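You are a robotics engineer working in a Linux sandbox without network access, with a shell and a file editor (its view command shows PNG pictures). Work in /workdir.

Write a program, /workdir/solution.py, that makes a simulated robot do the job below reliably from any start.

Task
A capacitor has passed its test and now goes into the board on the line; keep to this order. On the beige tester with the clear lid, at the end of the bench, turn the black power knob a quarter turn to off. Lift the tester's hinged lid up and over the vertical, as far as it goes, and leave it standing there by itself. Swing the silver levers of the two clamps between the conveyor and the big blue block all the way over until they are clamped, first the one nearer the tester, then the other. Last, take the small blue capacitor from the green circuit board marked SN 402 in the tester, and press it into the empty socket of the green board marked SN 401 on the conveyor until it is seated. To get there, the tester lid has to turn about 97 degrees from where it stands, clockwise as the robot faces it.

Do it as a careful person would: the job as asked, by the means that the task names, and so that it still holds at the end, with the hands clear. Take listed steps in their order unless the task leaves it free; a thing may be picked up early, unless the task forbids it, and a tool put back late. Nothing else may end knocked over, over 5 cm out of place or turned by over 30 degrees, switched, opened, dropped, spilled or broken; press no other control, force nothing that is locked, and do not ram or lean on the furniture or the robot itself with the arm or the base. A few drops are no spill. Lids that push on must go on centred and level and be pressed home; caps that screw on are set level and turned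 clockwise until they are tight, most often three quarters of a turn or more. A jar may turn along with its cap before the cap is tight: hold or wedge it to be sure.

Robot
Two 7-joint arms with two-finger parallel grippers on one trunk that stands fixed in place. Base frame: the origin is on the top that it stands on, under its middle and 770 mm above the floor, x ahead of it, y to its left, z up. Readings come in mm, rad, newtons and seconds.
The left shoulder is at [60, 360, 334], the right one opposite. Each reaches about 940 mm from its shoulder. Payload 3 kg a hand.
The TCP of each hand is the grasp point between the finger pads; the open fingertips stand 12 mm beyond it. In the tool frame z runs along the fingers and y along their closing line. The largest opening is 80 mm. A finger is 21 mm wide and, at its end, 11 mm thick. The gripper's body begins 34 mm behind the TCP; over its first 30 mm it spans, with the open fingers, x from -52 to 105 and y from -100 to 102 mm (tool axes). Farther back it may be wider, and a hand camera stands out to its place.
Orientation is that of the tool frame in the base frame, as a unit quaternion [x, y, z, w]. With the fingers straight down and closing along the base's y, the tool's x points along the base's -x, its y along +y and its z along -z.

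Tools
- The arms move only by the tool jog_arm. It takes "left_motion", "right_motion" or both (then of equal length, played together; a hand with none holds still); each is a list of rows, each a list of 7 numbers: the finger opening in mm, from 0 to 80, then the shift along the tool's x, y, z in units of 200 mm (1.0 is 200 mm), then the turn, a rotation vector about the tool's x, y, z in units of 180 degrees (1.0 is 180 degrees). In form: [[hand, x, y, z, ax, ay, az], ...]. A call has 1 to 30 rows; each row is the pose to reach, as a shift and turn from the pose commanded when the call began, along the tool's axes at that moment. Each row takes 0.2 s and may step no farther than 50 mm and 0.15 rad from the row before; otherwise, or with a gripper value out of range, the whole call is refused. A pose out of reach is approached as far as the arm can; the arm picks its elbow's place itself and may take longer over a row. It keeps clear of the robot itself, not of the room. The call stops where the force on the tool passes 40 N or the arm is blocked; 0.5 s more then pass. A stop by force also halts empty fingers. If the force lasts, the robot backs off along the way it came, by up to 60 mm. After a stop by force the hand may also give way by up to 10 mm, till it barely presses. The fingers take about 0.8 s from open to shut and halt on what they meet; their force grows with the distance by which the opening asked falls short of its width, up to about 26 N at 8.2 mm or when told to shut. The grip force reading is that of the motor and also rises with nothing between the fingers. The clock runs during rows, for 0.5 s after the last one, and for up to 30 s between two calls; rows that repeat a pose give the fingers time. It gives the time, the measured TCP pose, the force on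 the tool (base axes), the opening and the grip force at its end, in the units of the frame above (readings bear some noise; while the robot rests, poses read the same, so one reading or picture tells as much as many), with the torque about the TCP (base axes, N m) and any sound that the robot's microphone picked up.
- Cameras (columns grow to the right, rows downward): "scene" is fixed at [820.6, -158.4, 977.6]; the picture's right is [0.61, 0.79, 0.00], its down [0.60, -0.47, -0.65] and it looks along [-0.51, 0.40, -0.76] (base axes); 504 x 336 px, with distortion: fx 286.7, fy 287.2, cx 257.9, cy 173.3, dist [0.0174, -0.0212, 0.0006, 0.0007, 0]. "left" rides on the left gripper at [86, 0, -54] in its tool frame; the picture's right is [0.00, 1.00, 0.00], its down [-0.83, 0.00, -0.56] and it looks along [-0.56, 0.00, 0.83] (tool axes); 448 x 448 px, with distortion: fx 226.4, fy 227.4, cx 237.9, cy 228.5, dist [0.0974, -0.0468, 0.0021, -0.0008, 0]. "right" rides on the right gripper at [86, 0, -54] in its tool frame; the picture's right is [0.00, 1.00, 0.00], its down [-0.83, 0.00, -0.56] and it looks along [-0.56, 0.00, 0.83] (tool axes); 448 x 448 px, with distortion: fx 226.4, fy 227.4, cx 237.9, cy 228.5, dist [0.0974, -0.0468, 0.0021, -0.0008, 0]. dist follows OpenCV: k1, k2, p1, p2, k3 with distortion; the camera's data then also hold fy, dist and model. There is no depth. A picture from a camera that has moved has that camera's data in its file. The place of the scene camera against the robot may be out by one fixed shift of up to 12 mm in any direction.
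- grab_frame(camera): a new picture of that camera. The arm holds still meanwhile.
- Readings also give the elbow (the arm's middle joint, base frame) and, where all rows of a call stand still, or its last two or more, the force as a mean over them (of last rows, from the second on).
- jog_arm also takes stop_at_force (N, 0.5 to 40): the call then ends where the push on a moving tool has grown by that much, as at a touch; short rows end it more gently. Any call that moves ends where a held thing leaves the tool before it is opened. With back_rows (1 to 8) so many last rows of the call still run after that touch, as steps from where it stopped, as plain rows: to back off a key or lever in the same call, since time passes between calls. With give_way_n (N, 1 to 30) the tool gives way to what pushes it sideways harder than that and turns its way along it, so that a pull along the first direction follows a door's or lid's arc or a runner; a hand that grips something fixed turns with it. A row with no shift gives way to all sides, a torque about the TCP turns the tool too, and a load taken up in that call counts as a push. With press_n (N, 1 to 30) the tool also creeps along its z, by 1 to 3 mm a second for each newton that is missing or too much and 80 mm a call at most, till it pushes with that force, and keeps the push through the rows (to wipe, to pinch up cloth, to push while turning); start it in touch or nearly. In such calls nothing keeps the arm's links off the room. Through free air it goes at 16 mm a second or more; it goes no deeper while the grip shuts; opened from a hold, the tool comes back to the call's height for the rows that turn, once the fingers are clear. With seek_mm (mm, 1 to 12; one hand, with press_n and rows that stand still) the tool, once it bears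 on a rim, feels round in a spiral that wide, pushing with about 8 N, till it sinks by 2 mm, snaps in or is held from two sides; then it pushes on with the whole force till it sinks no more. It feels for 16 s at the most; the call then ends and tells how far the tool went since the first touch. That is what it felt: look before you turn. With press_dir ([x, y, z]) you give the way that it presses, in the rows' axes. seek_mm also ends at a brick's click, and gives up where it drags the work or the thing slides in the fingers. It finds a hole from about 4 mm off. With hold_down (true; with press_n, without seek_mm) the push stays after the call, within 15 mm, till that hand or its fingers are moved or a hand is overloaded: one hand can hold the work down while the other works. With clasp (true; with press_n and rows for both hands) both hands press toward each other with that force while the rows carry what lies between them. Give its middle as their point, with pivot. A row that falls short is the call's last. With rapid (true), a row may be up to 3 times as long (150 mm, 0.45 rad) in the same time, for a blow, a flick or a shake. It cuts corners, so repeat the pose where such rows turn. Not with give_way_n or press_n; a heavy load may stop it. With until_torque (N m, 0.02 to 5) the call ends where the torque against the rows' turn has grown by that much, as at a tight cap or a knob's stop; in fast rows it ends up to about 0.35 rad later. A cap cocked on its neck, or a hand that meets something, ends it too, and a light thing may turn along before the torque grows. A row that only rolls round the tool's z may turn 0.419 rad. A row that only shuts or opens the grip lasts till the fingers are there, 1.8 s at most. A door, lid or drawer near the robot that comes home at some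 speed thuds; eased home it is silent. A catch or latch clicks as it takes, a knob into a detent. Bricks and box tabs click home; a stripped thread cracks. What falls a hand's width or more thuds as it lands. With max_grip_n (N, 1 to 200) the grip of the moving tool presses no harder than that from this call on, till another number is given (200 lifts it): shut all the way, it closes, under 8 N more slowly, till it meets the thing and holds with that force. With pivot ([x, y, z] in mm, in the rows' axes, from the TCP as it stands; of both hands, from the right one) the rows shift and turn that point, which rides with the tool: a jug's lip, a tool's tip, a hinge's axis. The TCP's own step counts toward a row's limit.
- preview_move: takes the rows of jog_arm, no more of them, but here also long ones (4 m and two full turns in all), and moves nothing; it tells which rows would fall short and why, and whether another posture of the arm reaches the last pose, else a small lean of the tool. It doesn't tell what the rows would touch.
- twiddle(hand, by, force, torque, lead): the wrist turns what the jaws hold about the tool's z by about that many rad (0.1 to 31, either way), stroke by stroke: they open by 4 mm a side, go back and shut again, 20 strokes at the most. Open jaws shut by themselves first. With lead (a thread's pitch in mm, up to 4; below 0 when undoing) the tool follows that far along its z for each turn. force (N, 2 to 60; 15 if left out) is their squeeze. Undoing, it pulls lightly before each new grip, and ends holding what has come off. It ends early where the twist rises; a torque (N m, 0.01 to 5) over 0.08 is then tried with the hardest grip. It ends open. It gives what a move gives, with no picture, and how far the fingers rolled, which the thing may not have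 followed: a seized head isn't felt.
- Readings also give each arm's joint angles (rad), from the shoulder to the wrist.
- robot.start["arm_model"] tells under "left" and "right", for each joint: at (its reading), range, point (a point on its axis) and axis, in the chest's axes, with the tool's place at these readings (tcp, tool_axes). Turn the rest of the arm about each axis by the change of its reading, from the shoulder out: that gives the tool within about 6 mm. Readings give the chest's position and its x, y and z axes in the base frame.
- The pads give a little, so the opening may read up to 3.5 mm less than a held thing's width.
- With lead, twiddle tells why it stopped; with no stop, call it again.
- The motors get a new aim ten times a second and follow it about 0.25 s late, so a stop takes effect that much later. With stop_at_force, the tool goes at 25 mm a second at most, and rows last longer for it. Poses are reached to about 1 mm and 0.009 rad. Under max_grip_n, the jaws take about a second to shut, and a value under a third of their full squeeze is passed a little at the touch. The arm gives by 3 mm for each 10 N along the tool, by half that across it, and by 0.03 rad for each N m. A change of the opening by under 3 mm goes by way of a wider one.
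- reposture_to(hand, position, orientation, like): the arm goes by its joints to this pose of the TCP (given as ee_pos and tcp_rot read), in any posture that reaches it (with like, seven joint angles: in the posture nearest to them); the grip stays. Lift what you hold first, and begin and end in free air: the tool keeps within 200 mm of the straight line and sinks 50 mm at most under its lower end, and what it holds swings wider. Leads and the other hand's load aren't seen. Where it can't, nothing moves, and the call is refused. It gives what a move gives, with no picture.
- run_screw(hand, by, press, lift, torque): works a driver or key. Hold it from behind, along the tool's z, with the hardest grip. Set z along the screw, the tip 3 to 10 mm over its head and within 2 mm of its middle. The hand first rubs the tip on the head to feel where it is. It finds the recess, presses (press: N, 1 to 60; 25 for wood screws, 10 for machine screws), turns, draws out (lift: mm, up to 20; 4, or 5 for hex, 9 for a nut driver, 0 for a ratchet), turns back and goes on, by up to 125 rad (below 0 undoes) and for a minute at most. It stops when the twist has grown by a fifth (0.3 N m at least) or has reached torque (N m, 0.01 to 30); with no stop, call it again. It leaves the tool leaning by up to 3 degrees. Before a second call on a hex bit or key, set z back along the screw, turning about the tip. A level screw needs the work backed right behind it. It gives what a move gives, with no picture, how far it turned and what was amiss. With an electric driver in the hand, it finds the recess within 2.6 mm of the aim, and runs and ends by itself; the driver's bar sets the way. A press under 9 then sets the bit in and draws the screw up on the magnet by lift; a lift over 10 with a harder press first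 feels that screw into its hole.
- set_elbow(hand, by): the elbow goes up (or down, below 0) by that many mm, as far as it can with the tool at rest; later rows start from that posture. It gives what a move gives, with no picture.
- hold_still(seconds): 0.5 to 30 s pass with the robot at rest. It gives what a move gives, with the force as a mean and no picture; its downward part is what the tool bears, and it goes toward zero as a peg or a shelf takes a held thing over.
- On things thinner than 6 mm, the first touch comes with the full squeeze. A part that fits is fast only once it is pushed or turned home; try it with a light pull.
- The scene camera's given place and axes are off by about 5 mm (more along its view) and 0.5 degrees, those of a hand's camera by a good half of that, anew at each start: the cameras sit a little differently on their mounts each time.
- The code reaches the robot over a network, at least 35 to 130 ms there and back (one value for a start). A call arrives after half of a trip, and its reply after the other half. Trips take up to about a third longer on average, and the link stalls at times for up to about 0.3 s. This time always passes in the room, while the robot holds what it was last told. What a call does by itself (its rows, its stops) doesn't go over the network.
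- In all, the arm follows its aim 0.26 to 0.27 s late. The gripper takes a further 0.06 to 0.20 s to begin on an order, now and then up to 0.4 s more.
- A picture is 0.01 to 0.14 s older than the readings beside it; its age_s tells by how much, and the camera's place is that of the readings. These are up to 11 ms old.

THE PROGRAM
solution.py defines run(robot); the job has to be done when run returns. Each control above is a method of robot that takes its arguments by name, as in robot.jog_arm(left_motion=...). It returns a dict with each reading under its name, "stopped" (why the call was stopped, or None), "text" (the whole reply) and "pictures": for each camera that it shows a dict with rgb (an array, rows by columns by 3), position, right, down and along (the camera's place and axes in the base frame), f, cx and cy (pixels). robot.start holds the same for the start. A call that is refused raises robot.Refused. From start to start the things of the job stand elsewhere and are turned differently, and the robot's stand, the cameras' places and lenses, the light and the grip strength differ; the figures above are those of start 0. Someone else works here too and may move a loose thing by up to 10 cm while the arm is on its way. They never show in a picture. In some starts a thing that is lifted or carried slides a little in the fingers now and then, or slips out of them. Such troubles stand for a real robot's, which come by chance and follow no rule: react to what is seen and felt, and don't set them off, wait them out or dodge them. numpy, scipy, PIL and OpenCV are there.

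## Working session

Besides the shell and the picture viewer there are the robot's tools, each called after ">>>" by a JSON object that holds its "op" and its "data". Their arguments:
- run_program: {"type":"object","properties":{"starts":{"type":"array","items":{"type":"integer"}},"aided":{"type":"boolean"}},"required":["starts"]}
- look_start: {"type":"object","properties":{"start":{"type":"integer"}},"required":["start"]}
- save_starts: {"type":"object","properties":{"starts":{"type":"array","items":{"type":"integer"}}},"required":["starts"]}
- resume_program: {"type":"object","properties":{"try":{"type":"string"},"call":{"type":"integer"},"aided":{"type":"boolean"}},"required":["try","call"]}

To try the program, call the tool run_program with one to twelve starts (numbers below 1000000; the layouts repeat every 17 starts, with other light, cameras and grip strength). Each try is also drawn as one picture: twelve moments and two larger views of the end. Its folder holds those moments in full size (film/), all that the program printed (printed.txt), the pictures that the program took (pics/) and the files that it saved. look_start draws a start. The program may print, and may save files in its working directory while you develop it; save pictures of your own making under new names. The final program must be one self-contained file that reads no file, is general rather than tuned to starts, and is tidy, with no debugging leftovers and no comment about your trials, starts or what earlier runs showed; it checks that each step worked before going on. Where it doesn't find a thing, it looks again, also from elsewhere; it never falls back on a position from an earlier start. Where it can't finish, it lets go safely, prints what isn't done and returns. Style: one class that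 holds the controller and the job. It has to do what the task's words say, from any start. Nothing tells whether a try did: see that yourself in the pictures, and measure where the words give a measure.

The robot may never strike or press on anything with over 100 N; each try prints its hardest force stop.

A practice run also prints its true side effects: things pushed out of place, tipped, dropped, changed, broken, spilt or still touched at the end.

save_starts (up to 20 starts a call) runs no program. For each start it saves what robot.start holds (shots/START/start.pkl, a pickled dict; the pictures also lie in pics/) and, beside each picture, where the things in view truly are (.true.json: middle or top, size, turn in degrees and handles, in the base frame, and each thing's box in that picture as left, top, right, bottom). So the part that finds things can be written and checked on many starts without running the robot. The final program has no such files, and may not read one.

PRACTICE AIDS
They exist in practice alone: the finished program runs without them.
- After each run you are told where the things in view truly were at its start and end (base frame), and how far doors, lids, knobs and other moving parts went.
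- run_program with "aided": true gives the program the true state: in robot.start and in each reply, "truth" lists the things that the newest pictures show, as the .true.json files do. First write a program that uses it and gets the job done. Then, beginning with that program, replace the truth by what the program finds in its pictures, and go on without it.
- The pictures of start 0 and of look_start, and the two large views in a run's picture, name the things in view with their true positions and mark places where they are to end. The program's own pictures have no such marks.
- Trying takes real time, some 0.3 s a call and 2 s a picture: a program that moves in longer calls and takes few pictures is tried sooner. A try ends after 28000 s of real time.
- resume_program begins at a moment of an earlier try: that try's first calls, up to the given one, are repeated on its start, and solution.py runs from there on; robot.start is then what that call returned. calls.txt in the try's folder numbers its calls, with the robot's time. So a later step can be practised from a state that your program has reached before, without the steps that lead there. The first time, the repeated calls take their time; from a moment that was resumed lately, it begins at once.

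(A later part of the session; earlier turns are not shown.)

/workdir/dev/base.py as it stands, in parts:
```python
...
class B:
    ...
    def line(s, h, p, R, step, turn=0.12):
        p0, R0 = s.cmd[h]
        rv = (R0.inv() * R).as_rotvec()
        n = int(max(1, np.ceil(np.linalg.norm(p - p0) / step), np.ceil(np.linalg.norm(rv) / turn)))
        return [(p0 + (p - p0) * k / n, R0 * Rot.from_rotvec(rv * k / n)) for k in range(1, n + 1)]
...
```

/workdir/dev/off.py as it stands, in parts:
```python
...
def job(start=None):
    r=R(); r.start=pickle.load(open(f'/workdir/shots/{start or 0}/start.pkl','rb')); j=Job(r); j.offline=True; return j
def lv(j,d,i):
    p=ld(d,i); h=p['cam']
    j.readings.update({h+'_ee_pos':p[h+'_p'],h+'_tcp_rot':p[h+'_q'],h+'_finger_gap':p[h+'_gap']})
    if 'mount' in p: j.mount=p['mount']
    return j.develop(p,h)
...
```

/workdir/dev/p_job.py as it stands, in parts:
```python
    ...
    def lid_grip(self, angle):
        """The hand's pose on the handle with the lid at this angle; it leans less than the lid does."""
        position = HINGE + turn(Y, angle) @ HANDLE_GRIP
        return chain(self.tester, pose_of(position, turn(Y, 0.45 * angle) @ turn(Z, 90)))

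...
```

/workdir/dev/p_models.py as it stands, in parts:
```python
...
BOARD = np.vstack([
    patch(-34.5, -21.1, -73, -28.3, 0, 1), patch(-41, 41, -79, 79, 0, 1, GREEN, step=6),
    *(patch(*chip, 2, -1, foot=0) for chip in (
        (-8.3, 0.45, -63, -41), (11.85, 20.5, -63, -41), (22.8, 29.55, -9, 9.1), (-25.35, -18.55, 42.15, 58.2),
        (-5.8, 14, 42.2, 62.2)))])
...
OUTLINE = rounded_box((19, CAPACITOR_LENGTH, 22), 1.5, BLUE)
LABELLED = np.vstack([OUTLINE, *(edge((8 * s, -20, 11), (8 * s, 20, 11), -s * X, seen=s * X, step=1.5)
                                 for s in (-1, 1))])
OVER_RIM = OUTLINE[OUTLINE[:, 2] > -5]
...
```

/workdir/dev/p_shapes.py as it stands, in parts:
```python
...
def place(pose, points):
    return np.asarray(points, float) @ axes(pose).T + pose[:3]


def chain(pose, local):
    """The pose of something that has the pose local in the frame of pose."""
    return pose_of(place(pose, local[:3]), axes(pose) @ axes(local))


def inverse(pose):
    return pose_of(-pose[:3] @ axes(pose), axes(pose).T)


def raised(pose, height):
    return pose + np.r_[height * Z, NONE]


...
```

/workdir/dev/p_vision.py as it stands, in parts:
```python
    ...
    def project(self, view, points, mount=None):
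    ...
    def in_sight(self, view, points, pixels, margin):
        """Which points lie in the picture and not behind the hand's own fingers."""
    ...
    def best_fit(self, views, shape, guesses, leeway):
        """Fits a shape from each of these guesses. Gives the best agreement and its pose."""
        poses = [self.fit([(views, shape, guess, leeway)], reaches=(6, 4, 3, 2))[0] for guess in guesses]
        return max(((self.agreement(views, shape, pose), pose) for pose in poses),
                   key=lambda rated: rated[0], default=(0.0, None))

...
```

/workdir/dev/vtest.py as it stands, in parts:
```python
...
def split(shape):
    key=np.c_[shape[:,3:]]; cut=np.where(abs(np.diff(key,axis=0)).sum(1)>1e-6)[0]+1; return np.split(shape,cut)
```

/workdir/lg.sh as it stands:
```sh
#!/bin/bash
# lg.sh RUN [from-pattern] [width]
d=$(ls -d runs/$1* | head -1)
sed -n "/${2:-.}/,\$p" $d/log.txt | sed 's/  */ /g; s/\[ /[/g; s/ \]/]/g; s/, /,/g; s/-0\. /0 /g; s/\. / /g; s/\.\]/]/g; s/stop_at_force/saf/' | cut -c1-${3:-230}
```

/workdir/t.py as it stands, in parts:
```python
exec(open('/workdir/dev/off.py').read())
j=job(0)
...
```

```bash
cd /workdir; for s in 18 19 20 28 33; do echo "--- $s"; grep -E "^(swing|TESTER|BOARD|CLAMPS|board|tester|clamps|held|depth|offset|CAPAC|lid|rough)" runs/014_start$s/log.txt | sed 's/  */ /g; s/\[ /[/g' | tr '\n' ';'; echo; done; ./lg.sh 014_start28 "seating the" 150
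```

```text
--- 18
tester 0.82 [-5.71 802.11 62.22 0.2 0. 0. ];TESTER [-4.75 801.08 60.62 -0.11 0. 0. ] [0.77 -0.94 2.36 0.03 0.37 -0.04] 0.9;swing -95 -90.79 1.0;swing -5 -3.22 1.0;swing 0.0 0.05 0.96;lid by hand 96.78;lid by hand 99.97;swing 100.0 99.99 0.88;board 0.86 [523.94 69.2 156.51 -0.46 0. 0. ];board 0.94 [524.17 74.77 156.24 -0.05 0. 0. ];BOARD [524.09 74.55 157.1 -0.05 0.12 0. ] [0.48 -0.8 2.47 0.02 0.3 0. ] 0.91;clamps 0.85 [616.9 127.28 198.8 0.03 0. 0. ];CLAMPS [616.83 127.36 198.57 0.05 0. 0. ] 0.91;swing -60 -59.76 1.0;swing 0 -0.13 0.82;swing -60 -60.82 0.91;swing -3 -0.91 1.0;CAPACITOR 0.97 [10.99 712.21 72.99 5.06 -2.79 -1.75] [8.62 712.31 83.36 5.89 0. 0. ];offset [-513.42 637.25 -96.2 5.11 -2.91 -1.76];held 0.81 [0.47 1.3 -9.76 0.59 0.84 -0.17];board 0.85 [524.13 74.81 157.1 -0.13 0.12 0. ];held 0.85 [0.51 1.12 -9.55 0.24 1.22 -0.47];board 0.57 [524.32 74.88 157.1 -0.06 0.12 0. ];depth 0.57;CAPACITOR 0.91 [524.01 74.43 168.09 -1.49 73.41 -1.23] [522.08 74.6 175.92 -0.13 0. 0. ];offset [-0.34 -0.44 -0.02 -1.43 73.29 -1.22];
--- 19
tester 0.95 [46.89 801.95 63.09 0.05 0. 0. ];TESTER [45.44 800.64 61.09 0.11 0. 0. ] [-1.51 -1.17 1.44 -0.15 -0.03 0.03] 0.92;swing -95 -90.58 1.0;swing 0 0.21 1.0;swing -0.5 0.05 0.97;lid by hand 96.85;lid by hand 99.98;swing 100.0 100.31 0.96;board 0.17 [572.99 70.72 154.84 -0.33 0. 0. ];board 0.94 [575.57 74.03 156.39 0.01 0. 0. ];board 0.94 [574.21 74.4 156.72 0.17 0. 0. ];BOARD [574.39 74.38 156.76 0.05 -0.12 0.22] [-1.36 -2.17 2.02 -0.04 0. -0.09] 0.92;clamps 0.86 [666.34 126.8 198.91 -0.02 0. 0. ];CLAMPS [667.03 127.28 197.97 0.02 0. 0. ] 0.91;swing -60 -58.97 1.0;swing 0 -0.63 1.0;swing -60 -59.75 0.84;swing -3 -3.39 1.0;CAPACITOR 0.96 [53.41 711.32 74.53 -5.24 76.1 -9.41] [51.07 711.2 85.19 4.75 0. 0. ];offset [-520.6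 637.07 -94.56 -6.22 76.2 -10.37];held 0.81 [1.3 0.95 -12.61 4.95 0.86 -0.45];board 0.81 [574.59 74.3 156.76 0.12 -0.12 0.22];held 0.86 [1.2 0.87 -12.58 5.03 1.11 -0.47];board 0.63 [574.59 74.32 156.76 0.01 -0.12 0.22];depth 0.6;CAPACITOR 0.89 [573.27 74.82 168.25 2.4 72.64 1.95] [570.78 75. 177.37 0.53 0. 0. ];offset [-1.3 0.54 0.5 1.7 72.77 1.23];
--- 20
tester 0.89 [-3.61 801.25 61.2 -0.5 0. 0. ];TESTER [-4.4 800.1 61.12 0.08 0. 0. ] [-1.29 2.7 1.22 -0.5 -0.3 0.49] 0.94;swing -95 -91.27 1.0;swing 0 0.57 1.0;swing -0.5 0.07 0.95;lid by hand 96.88;lid by hand 99.94;swing 100.5 100.32 0.99;board 0.81 [520.88 71.3 153.63 0.73 0. 0. ];board 0.93 [524.48 73.82 156.77 0.09 0. 0. ];BOARD [524.32 74.08 157.18 -0.12 0.1 0.08] [-0.85 1.35 1.57 -0.34 -0.2 0.31] 0.93;clamps 0.85 [616.81 126.15 198.48 -0.15 0. 0. ];CLAMPS [617.35 126.89 197.88 -0.11 0. 0. ] 0.95;swing -60 -58.9 1.0;swing -3 -1.95 1.0;swing -60 -59.42 0.98;swing -3 -3.36 1.0;CAPACITOR 0.93 [28.4 711.93 73.25 2.98 74.54 0. ] [25.83 711.9 82.2 2.71 0. 0. ];offset [-497.07 636.72 -96.76 2.78 74.45 -0.33];held 0.75 [0.85 0.52 -10.78 -0.27 0.65 0.04];board 0.8 [524.5 73.84 157.18 -0.18 0.1 0.08];held 0.93 [0.66 0.89 -10.52 -0.11 0.9 0.2 ];board 0.65 [524.36 74.19 157.18 -0.03 0.1 0.08];depth 0.02;CAPACITOR 0.83 [523.43 75.92 168.72 -0.65 -4.01 -2.1 ] [521.45 75.93 177.97 -0.21 0. 0. ];offset [-0.95 1.75 0.54 -0.62 -4.11 -2.19];
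--- 28
tester 0.86 [-2.65 749.7 60.82 -0.11 0. 0. ];TESTER [-4.17 749.95 60.8 0.09 0. 0. ] [-0.43 -0.5 -0.57 -0.13 -0.18 0.15] 0.93;swing -90 -90.12 1.0;swing 0 0.87 1.0;swing -0.5 0.04 0.95;lid by hand 97.05;lid by hand 99.77;swing 100.0 100.23 0.99;board 0.7 [523.52 21.89 152.73 0.02 0. 0. ];board 0.94 [524.63 23.88 156.37 0.2 0. 0. ];BOARD [524.56 23.93 156.71 0.01 0.05 0.12] [-0.15 -1.56 -0.13 -0.01 -0.12 0.04] 0.93;clamps 0.87 [616.75 76.32 197.93 -0.05 0. 0. ];CLAMPS [617.36 76.62 197.42 -0.02 0. 0. ] 0.96;swing -60 -58.83 1.0;swing -3 -1.26 1.0;swing -60 -58.97 0.93;swing -3 -2.09 1.0;CAPACITOR 1.0 [5.63 660.8 72.15 4.07 -1.78 -0.63] [3.21 660.76 84. 4.85 0. 0. ];offset [-518.75 636.76 -97.4 4.07 -1.82 -0.76];held 0.82 [-0.02 0.42 -8.97 0.42 0.46 -0.06];board 0.79 [524.66 23.77 156.71 -0.02 0.05 0.12];held 0.97 [-0.14 0.22 -9.14 0.03 0.73 -0.59];board 0.64 [524.4 23.74 156.71 0.05 0.05 0.12];depth 5.56;held 0.97 [0.14 0.41 -9.19 0.12 0.62 -0.43];board 0.81 [524.08 23.74 156.71 0.12 0.05 0.12];depth -0.09;CAPACITOR 0.97 [522.42 24.28 167.52 -0.39 -5.4 -0.86] [520.29 24.31 176.32 0.1 0. 0. ];offset [-1.67 0.57 -0.19 -0.49 -5.46 -0.98];
--- 33
tester 0.87 [-4.7 748.65 61.91 -0.25 0. 0. ];TESTER [-4.65 750.69 60.77 0.03 0. 0. ] [-0.23 1.49 1.09 -0.27 -0.4 0.08] 0.92;swing -95 -90.63 1.0;swing 0 -0.49 1.0;swing -0.5 0.0 0.96;lid by hand 96.92;lid by hand 99.89;swing 100.5 100.15 0.99;board 0.66 [523.02 25.38 156.94 0.13 0. 0. ];board 0.93 [524.1 24.41 156.46 0.1 0. 0. ];BOARD [523.85 24.44 156.97 0. 0.02 0.01] [0. 0.86 1.28 -0.2 -0.36 0.03] 0.93;clamps 0.86 [616.41 76.83 198.43 -0.02 0. 0. ];CLAMPS [616.69 77.17 197.85 -0. 0. 0. ] 0.95;swing -60 -58.57 1.0;swing -3 -1.89 1.0;swing -60 -59.18 0.86;swing -3 -2.02 1.0;CAPACITOR 0.94 [15.88 662.07 72.5 3.16 -2.55 -2.19] [13.41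 662.07 83.97 3.93 0. 0. ];offset [-507.92 637.63 -95.8 3.16 -2.58 -2.2 ];held 0.75 [-0.52 1.04 -10.4 0.42 0.37 -0.2 ];board 0.81 [524.07 24.26 156.97 -0.13 0.02 0.01];held 0.88 [-0.73 0.94 -10.64 0.64 0.7 -0.47];board 0.72 [523.89 24.31 156.97 -0.09 0.02 0.01];depth -0.51;CAPACITOR 0.82 [524.3 26.25 170.11 -0. -3.26 -3.43] [522.11 26.59 179.11 1.37 0. 0. ];offset [0.4 1.94 2.13 0.09 -3.29 -3.44];held 0.78 [0.57 0.52 -10.83 0.26 0.79 -4.3 ];board 0.85 [524.55 26.43 156.97 -0.13 0.02 0.01];held 0.9 [0.65 0.49 -11.08 0.33 1.13 -4.22];board 0.6 [524.68 26.56 156.97 -0.08 0.02 0.01];depth -0.07;CAPACITOR 0.86 [524.55 26.46 167.83 0.44 -5.61 1.51] [522.36 26.41 176.73 -0.09 0. 0. ];offset [-0.13 -0.1 -0.15 0.52 -5.63 1.49];
== seating the capacitor
 t=147.6 l 24 [361.6 536.1 327.8 -12.4 0 0] e [-1.6 1.2 -2.2 0.1 -0.1 -0] F [-0.9,0.7,-0.4] T [0.01,-0.01,-0.01] g 79.6 0.0 
 t=152.9 l 19 [43.3 600.5 205.9 -25.2 -0.1 -0.4] e [1.3 1.8 29.8 -0.3 -0.1 -0.4] F [0.7,0.0,0.4] T [0.0,0.0,-0.04] g 79.6 0.1 
shot 17
 t=155.3 l 8 [42.8 690.8 181.6 4.4 -0.2 0.2] e [-0.2 0.6 0.4 0.3 -0.2 0.2] F [0.1,0.6,0.5] T [-0.02,-0.05,0.02] g 79.6 0.0 
shot 18
CAPACITOR 1.0 [5.63 660.8 72.15 4.07 -1.78 -0.63] [3.21 660.76 84 4.85 0 0]
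offset [-518.75 636.76 -97.4 4.07 -1.82 -0.76]
 t=158.4 l 7 [5 661.4 119.5 3.9 0 -0.1] e [-0.6 0.6 1.8 -0.2 0 -0.1] F [-0.1,0.4,-0.7] T [0.01,0.01,0.03] g 69.6 0.0 
 t=160.1 l 4 [4.8 661.5 99.9 4.4 0.1 -0.1] e [-0.8 0.7 -0.8 0.3 0.1 -0.1] F [-0.1,0.1,0.3] T [0.03,0.0,0.01] g 69.6 0.1 {'saf': 8} 
 t=161.8 l 4 [6.1 661 82 4.4 0 -0.1] e [0.5 0.2 -0.7 0.3 0 -0.1] F [0.1,0.2,-1.1] T [0.02,-0.01,0.01] g 69.6 0.1 {'saf': 8} 
 t=163.3 l 1 [6.2 660.9 81.9 4.2 0 -0.1] e [0.4 0 -0.6 0.1 0 -0.1] F [-0.2,0.4,-0.3] T [-0.04,0.0,-0.03] g 49.0 32.6 
shot 19
 t=165.2 l 5 [6.3 660.6 94.2 4.2 -0.1 -0] e [0.5 -0.3 -0.3 0.1 -0.1 0] F [0.6,0.3,0.0] T [-0.02,0.0,0.02] g 49.0 33.1 
 t=170.7 l 24 [402.8 428.2 330.9 1.6 -0.1 0.1] e [-0.2 -1.3 0.9 0.1 -0.1 0] F [0.8,-0.4,-0.1] T [0.02,0.01,0.01] g 49.0 32.9 
 t=177.0 l 18 [522.6 23.5 216.5 -0.3 0.1 -0] e [-2 -0.4 -1.7 -0.4 0.1 -0.1] F [0.5,-0.3,-0.2] T [-0.02,-0.04,-0.06] g 49.0 33.2 
shot 20
held 0.82 [-0.02 0.42 -8.97 0.42 0.46 -0.06]
board 0.79 [524.66 23.77 156.71 -0.02 0.05 0.12]
 t=179.0 l 5 [524.7 23.2 188.4 -0.3 -0.5 0.2] e [0.1 -0.1 -0.3 0.1 0 0] F [-1.1,-0.8,-0.3] T [-0.02,0.02,0.05] g 49.0 33.2 
shot 21
held 0.97 [-0.14 0.22 -9.14 0.03 0.73 -0.59]
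board 0.64 [524.4 23.74 156.71 0.05 0.05 0.12]
 t=180.7 l 3 [523.9 23.2 186.1 0.1 -0.7 0.8] e [-0.5 -0.2 0.3 0.1 0 0.1] F [-0.3,-0.7,-0.2] T [0.03,0.03,0.02] g 49.0 33.1 
 t=182.1 l 7 [524.3 22.8 182.4 0.1 -0.7 0.8] e [-0.1 -0.6 8.6 0.1 0 0.1] F [-0.9,0.3,-1.2] T [0.05,-0.03,0.01] g 49.0 32.6 {'saf': 6} stopped in row 4
depth 5.56
 t=183.3 l 3 [524.3 22.9 188.5 0.1 -0.7 0.8] e [0 0.1 0.1 0 0 0] F [-0.4,-0.2,-0.3] T [0.02,0.0,-0.04] g 49.0 32.5 
 t=185.0 l 5 [524.7 24.3 189.2 0.1 -0.7 0.8] e [0.3 0.9 0.4 0.1 0 0.1] F [-0.2,-1.0,-0.4] T [0.01,0.0,0.0] g 49.0 32.3 
shot 22
held 0.97 [0.14 0.41 -9.19 0.12 0.62 -0.43]
board 0.81 [524.08 23.74 156.71 0.12 0.05 0.12]
 t=186.6 l 3 [523.8 23.1 185.6 0.1 -0.7 0.8] e [-0.1 -0.1 -0.3 0.1 -0.1 0.2] F [0.3,0.4,0.0] T [-0.01,0.03,0.02] g 49.0 33.4 
 t=188.3 l 6 [523.9 23.1 176.8 0.1 -0.7 0.7] e [0 -0.1 2.9 0.1 -0.1 0.1] F [-0.7,0.6,1.2] T [-0.03,0.03,0.0] g 49.0 32.4 {'saf': 6} stopped in row 5 (
depth -0.09
 t=190.1 l 6 [524.3 23.1 176.5 0 -0.5 0.3] e [0.4 -0.1 7.6 0 0.1 -0.2] F [0.4,-0.1,14.0] T [0.05,0.07,0.01] g 49.0 33.5 
shot 23
 t=191.8 l 4 [522.8 23.9 176.5 0 -0.2 0.5] e [-1.1 0.7 0.6 0 0.3 -0.1] F [0.2,-0.1,0.4] T [-0.03,-0.01,-0.01] g 49.0 33.3 
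 t=193.0 l 1 [522.8 23.9 176.4 0 -0.2 0.5] e [-0.8 0.5 0.3 0 0.2 -0.1] F [-0.1,0.7,0.1] T [-0.01,0.04,0.0] g 66.0 0.1 
 t=194.7 l 5 [522.8 24.6 215.4 0 -0.2 0.5] e [-0.4 1.6 -0.6 0 0.2 -0.1] F [0.2,-0.5,0.1] T [0.02,0.03,-0.02] g 66.0 0.1 
 t=197.2 l 9 [537.3 -36.7 268.4 -25.3 -0.1 0] e [-1.5 0.7 0.1 -0.3 -0.1 0] F [-0.4,-0.2,-0.2] T [-0.02,-0.02,-0.02] g 80.1 0.0 
shot 24
 t=199.6 l 8 [563.2 52.3 272.4 -0.5 0.2 -0.2] e [-0.1 1.2 -1 -0.3 0.2 -0.2] F [-0.1,-0.2,-0.7] T [-0.04,0.01,0.01] g 80.1 0.0 
shot 25
CAPACITOR 0.97 [522.42 24.28 167.52 -0.39 -5.4 -0.86] [520.29 24.31 176.32 0.1 0 0]
offset [-1.67 0.57 -0.19 -0.49 -5.46 -0.98]
 t=201.5 l 1 [563.2 52.3 272.4 -0.5 0.2 -0.2] e [-0.1 0.7 -0.6 -0.2 0.1 -0.1] F [0.4,-0.2,-1.8] T [-0.02,-0.02,0.05] g 80.1 0.1 
 t=203.4 l 6 [564 51.8 332.5 -0.6 0.2 -0.2] e [0.6 0.1 -0.5 -0.3 0.1 -0.1] F [-0.5,0.3,0.6] T [0.02,0.0,0.01] g 80.1 0.0 
```

```bash
cd /workdir; ./lg.sh 014_start33 "seating the" 150 | sed -n 16,44p; python3 - <<'E'
exec(open('/workdir/dev/off.py').read())
j=job(0)
ims=[]
for i in (23,24,25,26,27,28):
    v=lv(j,'014_start33',i)
    c=j.project(v,np.array([[524,25,168.]]))[0].astype(int)
    k=4 if v['hand'][2]<230 else 6; w,h=320//k,200//k
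    im=v['rgb'][c[1]-h:c[1]+h,c[0]-w:c[0]+w,::-1]
    im=cv2.resize(im,(640,400),interpolation=cv2.INTER_CUBIC); cv2.putText(im,str(i),(5,25),0,0.8,(0,0,255),2); ims.append(im)
cv2.imwrite('v/s.png',np.vstack([np.hstack(ims[k:k+2]) for k in (0,2,4)]))
E
```

```text
 t=174.9 l 18 [523.6 23.4 219.2 0.1 -0.3 -0.2] e [-0.3 -1 0.7 0.1 -0.4 -0.2] F [-0.4,-0.4,-0.2] T [-0.03,0.0,0.02] g 49.0 34.9 
shot 20
held 0.75 [-0.52 1.04 -10.4 0.42 0.37 -0.2]
board 0.81 [524.07 24.26 156.97 -0.13 0.02 0.01]
 t=177.0 l 5 [524.2 23.8 190.7 -0.5 -0.2 0.5] e [-0.3 0.6 0.3 0.1 0.1 0.2] F [1.0,-0.1,-0.6] T [0.03,0.0,-0.03] g 49.0 34.9 
shot 21
held 0.88 [-0.73 0.94 -10.64 0.64 0.7 -0.47]
board 0.72 [523.89 24.31 156.97 -0.09 0.02 0.01]
 t=178.5 l 3 [524.4 24 188.1 -0.9 -0.3 0.3] e [-0.1 0.7 0.5 -0.2 0.3 -0.1] F [-0.2,-0.4,-0.4] T [0.02,0.01,-0.01] g 49.0 34.8 
 t=180.3 l 7 [524.6 22.7 178.1 -0.9 -0.8 0.7] e [0.1 -0.6 2.5 -0.2 -0.1 0.2] F [-0.6,0.3,0.4] T [-0.04,0.06,-0.01] g 49.0 34.2 {'saf': 6} stopped in r
depth -0.51
 t=182.2 l 6 [525.8 22.8 178.2 -0.7 -0.7 0.5] e [1.3 -0.5 7.6 0.1 0 -0] F [-1.1,0.7,13.6] T [0.05,0.12,-0.02] g 49.0 34.0 
shot 22
 t=183.8 l 4 [525.2 23.6 178.3 -0.7 -0.6 0.5] e [0.7 0.3 0.7 0.1 0.1 -0] F [0.0,-0.8,2.7] T [0.02,0.01,0.0] g 49.0 34.1 
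 t=185.0 l 1 [525 23.9 177.9 -0.7 -0.6 0.5] e [0.5 0.6 0.3 0.1 0.1 -0] F [0.1,-0.1,1.3] T [-0.03,0.02,0.04] g 66.0 0.0 
 t=186.4 l 4 [524.8 23.8 218 -0.7 -0.6 0.5] e [0.8 0.9 0.4 0.1 0.1 -0] F [0.2,0.3,-0.1] T [0.0,0.01,-0.01] g 66.0 0.0 
 t=188.8 l 9 [541.7 -37 270.2 -25.5 0.2 -0.1] e [1.3 0.9 0.1 0.1 0.2 -0.1] F [-0.2,0.4,-0.3] T [0.0,0.0,0.01] g 79.8 0.0 
shot 23
 t=191.2 l 8 [565 54.8 275 0.7 0 -0.3] e [0.1 0.3 -0.2 -0.2 0 -0.3] F [-0.3,-0.4,-1.5] T [0.0,0.0,-0.01] g 79.8 0.1 
shot 24
CAPACITOR 0.82 [524.3 26.25 170.11 0 -3.26 -3.43] [522.11 26.59 179.11 1.37 0 0]
offset [0.4 1.94 2.13 0.09 -3.29 -3.44]
 t=194.1 l 7 [523.3 25.7 215.5 0.3 0.1 0.2] e [-1 -0.5 -0.1 0.3 0.1 0.2] F [0.4,0.4,-0.8] T [0.01,-0.01,-0.02] g 69.9 0.1 
 t=195.7 l 4 [523.9 26.5 198.5 0.3 0.1 0.2] e [-0.4 0.3 -0.1 0.3 0.1 0.2] F [0.9,-0.3,0.3] T [0.0,-0.01,-0.01] g 69.9 0.0 {'saf': 8} 
 t=197.3 l 4 [524.5 26.5 180.7 -0.2 0.1 -0.3] e [0.2 0.3 0.1 -0.2 0.1 -0.3] F [-0.2,-0.7,-0.5] T [0.03,0.0,-0.01] g 69.9 0.1 {'saf': 8} 
 t=198.9 l 1 [524.5 26.2 180.8 -0.2 0.1 -0.3] e [0.1 -0.1 0.2 -0.2 0.1 -0.2] F [0.0,0.0,0.6] T [0.02,0.01,-0.02] g 49.7 34.7 
shot 25
 t=200.6 l 5 [524.2 26.7 192.5 -0.2 0.1 -0.3] e [-0.2 0.4 -0.1 -0.2 0.1 -0.2] F [0.2,0.3,0.5] T [0.02,-0.04,-0.02] g 49.7 35.0 
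 t=202.2 l 5 [524 24.4 218.9 -0.2 -0.1 0.1] e [0.1 0.1 0.4 -0.1 -0.1 0.1] F [-0.4,1.2,-1.2] T [0.0,-0.01,0.0] g 49.7 34.7 
```

View /workdir/v/s.png

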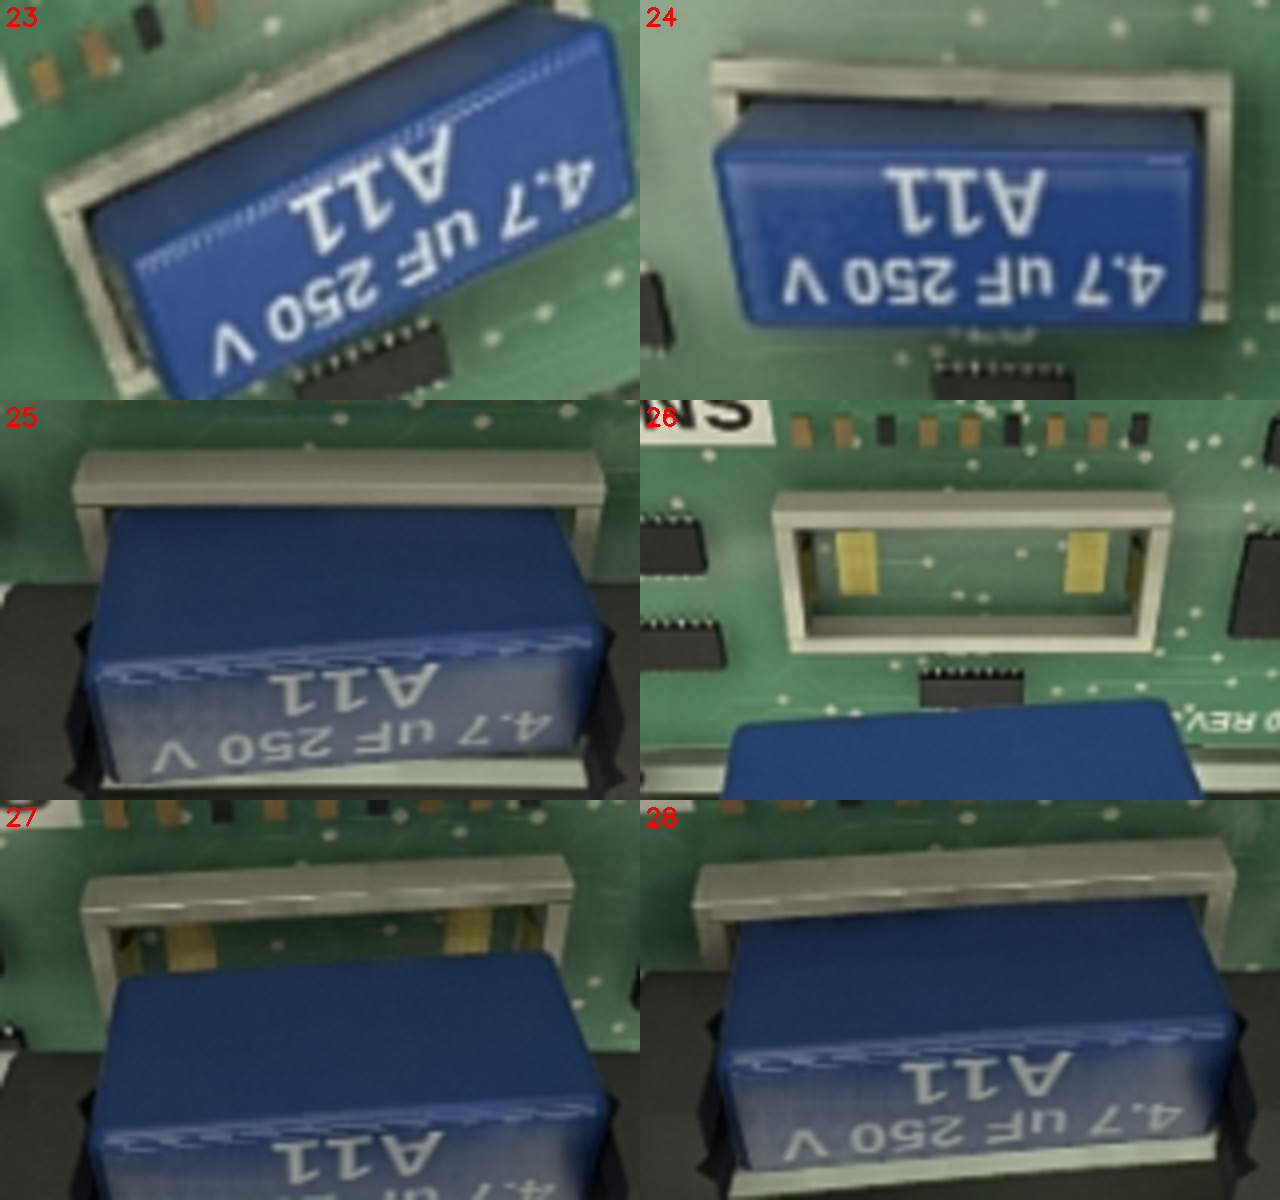

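```bash
cd /workdir; python3 - <<'E'
exec(open('/workdir/dev/off.py').read())
j=job(0)
for i in (20,21,22,23,24,25,28,29,30):
    v=lv(j,'014_start33',i)
    print(i,v['hand'],*j.best_fit([v],BOARD,[np.array([524,25,156.97,0,0,0])],[5,5,0,2,0,0]))
    if i in (21,22,25,28): 
        a,p=j.best_fit([dict(v,gap=80)],LABELLED[LABELLED[:,2]>-4],[chain(v['hand'],np.array([0,0,-10.5,0,0,0]))],[8,8,8,5,2,5]); print('    ',a,chain(inverse(v['hand']),p),p)
E
```

```text
20 [523.6   23.4  219.2    0.12  -0.34  -0.23] 0.8125 [524.07  24.27 156.97  -0.14   0.     0.  ]
21 [524.2   23.8  190.7   -0.46  -0.23   0.46] 0.7162162162162162 [523.9   24.32 156.97  -0.1    0.     0.  ]
     0.8297872340425532 [ -1.1    0.95 -10.5    0.43   0.96  -0.7 ] [523.15  24.84 180.21  -0.02   0.73  -0.24]
22 [525.8   22.8  178.2   -0.69  -0.68   0.46] 0.656 [524.75  23.82 156.97  -0.55   0.     0.  ]
     0.8297872340425532 [ -1.25   0.92 -10.59  -0.06   1.89  -0.88] [524.69  23.82 167.61  -0.73   1.2   -0.42]
23 [541.7  -37.   270.2  -25.54   0.22  -0.05] 0.9427083333333334 [524.41  26.21 156.97  -0.42   0.     0.  ]
24 [565.    54.8  275.     0.69   0.    -0.34] 0.90625 [524.41  25.99 156.97  -0.45   0.     0.  ]
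25 [524.5   26.2  180.8   -0.23   0.11  -0.34] 0.7054263565891473 [524.53  26.48 156.97  -0.26   0.     0.  ]
     0.8617021276595744 [ -0.05   0.75 -10.89  -0.51   1.52  -4.83] [524.43  26.88 169.91  -0.75   1.63  -5.17]
28 [524.4   24.6  178.7   -0.17  -1.48   4.36] 0.608 [524.82  26.05 156.97  -0.36   0.     0.  ]
     0.8085106382978723 [  0.11   0.68 -10.9   -0.93   2.48  -4.84] [524.79  26.1  167.89  -0.91   1.06  -0.46]
29 [539.9  -36.7  270.5  -24.96  -0.11   0.02] 0.9427083333333334 [524.1   26.46 156.97  -0.05   0.     0.  ]
30 [563.7   53.   276.5   -0.69  -0.34  -0.11] 0.8958333333333334 [524.37  26.27 156.97  -0.03   0.     0.  ]
```

```bash
cd /workdir; cat > t.py <<'E'
exec(open('/workdir/dev/off.py').read())
import re
j=job(0)
def mottle(self,view,pose,normal):
    a,b=np.meshgrid(np.linspace(-4,4,9),np.linspace(-18,18,73),indexing='ij')
    grid=10.5*normal+a[...,None]*np.cross(normal,Y)+b[...,None]*Y
    px=self.project(view,place(pose,grid)).astype(np.float32)
    red=cv2.remap(view['colour'][...,0],px,None,cv2.INTER_LINEAR)
    return abs(red[:,4:]-red[:,:-4]).mean()/ (red.mean()+20), abs(red[:,4:]-red[:,:-4]).mean()
for d in ['014_start%d'%s for s in (18,19,20,28,33)]:
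    L=open(f'runs/{d}/log.txt').read().splitlines(); last=[]
    for l in L:
        if l.startswith('shot'): last.append(int(l.split()[1]))
        if l.startswith('CAPACITOR'):
            rough=np.array(re.findall(r'\[(.*?)\]',l)[1].split(),float)
            vs=[lv(j,d,i) for i in last[-2:]]
            out=[]
            for S,lw in ((OVER_RIM,[10,10,10,10,0,2]),(OUTLINE,[10,10,10,10,0,2])):
                a,p=j.best_fit(vs,S,[raised(rough,-s) for s in (2,8)],lw); out+= [round(a,2),p[[0,1,2,3,5]]]
            print(d[4:],*out,[np.round(mottle(j,v,p,Z),2) for v in vs])
            if p[2]<100:
                v=lv(j,d,last[-1]+1); print('      grip top',np.round(mottle(j,v,p,Z),2),'near',np.round(mottle(j,v,p,-X),2))
E
python3 t.py
```

```text
start18 0.96 [ 10.79 712.21  72.72   4.86  -1.88] 0.98 [ 11.23 712.13  72.25   5.56  -1.28] [array([ 0.29, 31.56], dtype=float32), array([ 0.25, 30.54], dtype=float32)]
      grip top [ 0.2  20.48] near [0.02 1.04]
start18 0.96 [523.37  74.64 167.66   0.22   0.45] 0.8 [523.86  74.64 167.26  -0.73  -1.01] [array([ 0.26, 33.47], dtype=float32), array([ 0.3 , 36.53], dtype=float32)]
start19 0.98 [ 53.84 711.48  72.11   4.28  -0.94] 0.88 [ 54.53 711.37  70.63   3.89  -2.08] [array([ 0.3 , 27.42], dtype=float32), array([ 0.3, 27.2], dtype=float32)]
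      grip top [ 0.23 18.87] near [0.03 1.64]
start19 0.89 [572.67  74.99 167.62  -0.72  -2.02] 0.8 [572.97  74.98 167.43  -0.61  -2.14] [array([ 0.3 , 30.64], dtype=float32), array([ 0.34, 27.85], dtype=float32)]
start20 1.0 [ 27.94 711.97  72.78   3.31   0.58] 0.76 [ 28.18 711.96  72.59   2.64  -0.7 ] [array([ 0.4 , 33.71], dtype=float32), array([ 0.34, 30.84], dtype=float32)]
      grip top [ 0.23 21.82] near [0.01 0.77]
start20 0.93 [523.19  75.99 168.3   -0.06  -0.42] 0.76 [523.69  75.83 167.68  -0.69  -1.7 ] [array([ 0.3 , 33.92], dtype=float32), array([ 0.38, 39.35], dtype=float32)]
start28 1.0 [  5.55 660.77  71.75   4.06  -0.42] 1.0 [  5.8  660.9   71.44   3.58  -1.4 ] [array([ 0.26, 30.07], dtype=float32), array([ 0.37, 37.98], dtype=float32)]
      grip top [ 0.23 23.23] near [0.02 0.94]
start28 0.96 [521.96  24.34 167.19   0.53   1.02] 0.69 [522.35  24.16 166.5    0.55   0.56] [array([ 0.36, 40.34], dtype=float32), array([ 0.38, 38.4 ], dtype=float32)]
start33 0.95 [ 15.51 662.07  72.65   4.08   1.43] 0.91 [ 16.39 662.17  70.62   2.91  -2.32] [array([ 0.26, 26.06], dtype=float32), array([ 0.38, 30.98], dtype=float32)]
      grip top [ 0.25 22.91] near [0.02 1.47]
start33 0.87 [524.27  26.49 169.34  -0.19  -4.58] 0.74 [524.89  26.58 168.92  -0.21  -1.97] [array([ 0.3 , 31.05], dtype=float32), array([ 0.37, 31.71], dtype=float32)]
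start33 0.89 [524.07  26.43 167.42   0.25   0.76] 0.64 [524.33  26.42 166.93   0.45   1.41] [array([ 0.32, 31.1 ], dtype=float32), array([ 0.35, 32.74], dtype=float32)]
```

```bash
cd /workdir; cat > t.py <<'E'
exec(open('/workdir/dev/off.py').read())
j=job(0)
xs,ys=np.arange(-300,900,2.),np.arange(-300,1100,2.)
grid=np.stack(np.meshgrid(xs,ys,[0.],indexing='ij'),-1)[:,:,0]
out=[]
for d,ids in (('014_start19',range(0,12)),):
    best=np.full(grid.shape[:2],1e9); im=np.zeros(grid.shape,np.uint8)
    for i in ids:
        v=lv(j,d,i)
        if v['hand'][2]<260: continue
        px=j.project(v,grid); ok=j.in_sight(v,grid,px,2)&(px[...,1]<300)&(((grid-v['position'])@v['frame'][2])>0.5*np.linalg.norm(grid-v['position'],axis=2))
        c=np.linalg.norm(grid[...,:2]-v['position'][:2],axis=2)/v['position'][2]
        w=cv2.remap(v['rgb'],px.astype(np.float32),None,cv2.INTER_LINEAR); m=ok&(c<best); im[m]=w[m]; best[m]=c[m]
im=np.ascontiguousarray(im[::-1,::-1,::-1]); im=cv2.resize(im,None,fx=1.6,fy=1.6)
P=lambda x,y:(int((1100-y)*0.8),int((900-x)*0.8))
for x in range(-200,900,100): cv2.line(im,P(x,-300),P(x,1100),(0,200,200),1); cv2.putText(im,str(x),P(x,1100),0,0.5,(0,0,255),1)
for y in range(-200,1100,100): cv2.line(im,P(-300,y),P(900,y),(0,200,200),1); cv2.putText(im,str(y),P(-290,y),0,0.5,(0,0,255),1)
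cv2.circle(im,P(60,360),int(350*.8),(255,0,0),1)
cv2.imwrite('v/s.png',im)
E
python3 t.py
```

```text
(no output)
```

View /workdir/v/s.png

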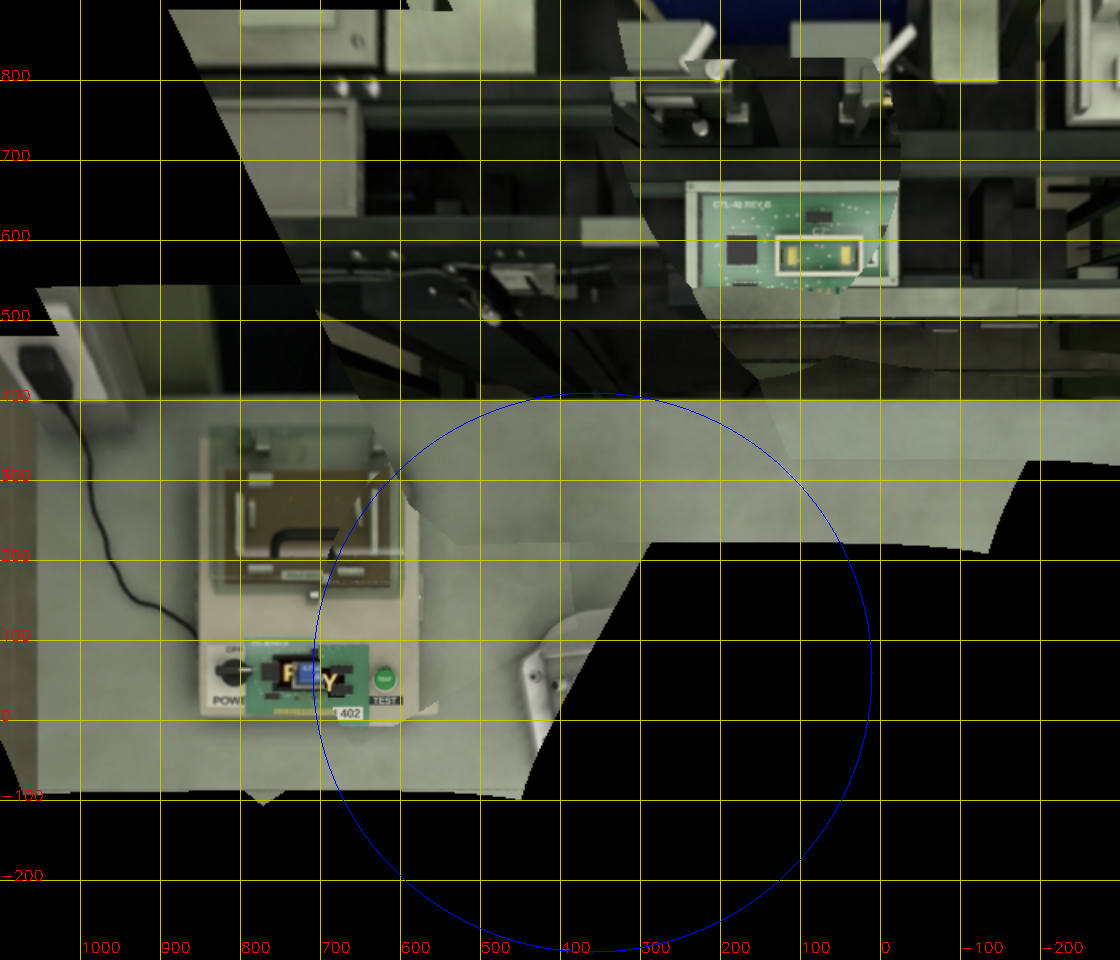

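```bash
cd /workdir; for s in 19 20 22 28 33; do echo $s; ./lg.sh 014_start$s "TESTER" 170 | sed -n 6,11p | sed 's/.*l [0-9]* //; s/ e \[[^]]*\]//'; done
```

```text
19
[45.1 799.8 82.7 -90.2 0.4 0.1] F [0.8,0.5,1.1] T [-0.33,-0.02,0.14] g 8.8 29.0 
[44.8 799.9 82.6 -3.6 0 -0.1] F [2.0,-3.1,0.7] T [0.04,0.02,-0.46] g 11.1 28.9 
[44.8 799.9 82.6 -0.9 0 -0.1] F [2.1,-4.7,3.2] T [-0.01,0.04,-0.46] g 10.3 29.1 
[45 799.8 82.6 1.3 -0.1 -0.2] F [0.6,-4.8,3.6] T [0.01,-0.01,-0.44] g 9.8 28.9 click 
[44.9 799.8 82.6 2.9 0 -0] F [0.4,-5.3,3.2] T [-0.09,-0.28,-0.79] g 10.0 29.7 
[45 799.9 82.6 3 0 -0] F [0.3,0.2,-1.3] T [0.0,0.02,-0.01] g 29.6 0.1 
20
[-4.9 799.8 82 -90.4 0 0.2] F [-1.8,-2.8,1.3] T [0.08,-0.11,0.41] g 9.1 38.9 
[-4.7 799.9 82.1 -3.1 0 0] F [0.2,-1.2,0.2] T [0.01,0.0,-0.12] g 9.0 38.7 
[-4.7 799.9 82.1 -0.1 0 0] F [-0.1,-1.3,-0.6] T [0.04,0.01,-0.2] g 9.0 38.6 click 
[-4.7 799.9 82.1 0.3 0 -0] F [-1.4,-0.5,0.2] T [-0.02,-0.02,-1.02] g 9.0 38.8 
[-4.8 799.9 82.2 2.3 0 -0] F [0.3,-0.3,0.2] T [0.02,0.01,-0.01] g 29.9 0.0 
[-5 800 142.2 2.3 0 -0] F [0.1,0.8,0.7] T [-0.03,0.01,-0.02] g 29.9 0.0 
22
[45.2 749.5 81.4 -90 0 0] F [-3.5,-1.1,0.5] T [0.38,0.07,0.02] g 8.9 24.7 
[45.2 749.9 81.4 -3.6 0.2 0.1] F [0.1,3.2,0.0] T [0.02,0.09,-0.4] g 14.2 24.7 
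[45.1 749.9 81.4 -0.7 0.1 0.1] F [-0.2,3.1,-1.0] T [0.0,0.04,-0.43] g 13.2 25.5 
[45.1 749.9 81.4 1.5 0.1 0.1] F [-3.2,4.0,0.2] T [-0.1,-0.04,-0.39] g 12.7 25.0 
[45.1 749.9 81.4 3.4 0.1 0.1] F [-1.4,3.5,0.6] T [-0.15,-0.11,-0.4] g 12.2 25.2 
[45.2 749.9 81.4 5.3 0.1 0.1] F [-3.4,3.5,0.9] T [-0.08,-0.03,-0.41] g 11.7 25.4 click 
28
[-4.9 749.6 81.8 -90 -0.3 0] F [-1.1,0.2,0.0] T [0.28,0.0,0.16] g 9.0 32.6 
[-4.5 750 81.7 -3.8 -0.2 0] F [2.0,1.5,1.4] T [0.0,-0.05,-0.57] g 9.5 32.7 
[-4.6 750.1 81.7 -0.3 -0.2 0] F [-0.5,0.4,-0.4] T [-0.04,-0.17,-0.22] g 8.8 33.1 click 
[-4.6 750.1 81.7 0.7 -0.2 0.1] F [-0.6,-0.2,0.1] T [0.08,0.25,-0.77] g 9.2 33.1 
[-4.6 750.1 81.6 2.2 -0.2 0.1] F [0.1,0.3,0.5] T [0.03,0.0,0.0] g 30.3 0.0 
[-4.7 750.2 141.5 2.2 -0.2 0.1] F [-0.1,0.4,0.2] T [-0.01,0.0,0.03] g 30.3 0.0 
33
[-4.9 750.8 81.2 -90.1 0.2 -0] F [1.4,-0.8,0.2] T [0.09,0.01,0.4] g 8.8 34.7 
[-5.6 749.9 81.3 -3.1 0.1 -0.1] F [-3.8,-4.5,0.7] T [0.06,-0.01,-0.13] g 8.8 35.1 
[-5.6 749.8 81.3 0 0.1 -0.1] F [-3.9,-5.0,0.5] T [0.01,-0.04,-0.16] g 8.8 35.2 click 
[-5.6 749.8 81.3 0.7 0.1 -0.1] F [-5.7,-5.2,1.1] T [0.05,-0.02,-0.85] g 9.2 34.7 
[-5.5 749.8 81.2 0.6 0.1 -0.1] F [-0.7,0.1,-0.3] T [0.02,-0.02,-0.01] g 30.1 0.1 
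[-4.2 750.9 141.9 1.9 0.1 -0.1] F [-0.1,0.4,-0.4] T [0.02,0.02,0.0] g 30.1 0.0 
```

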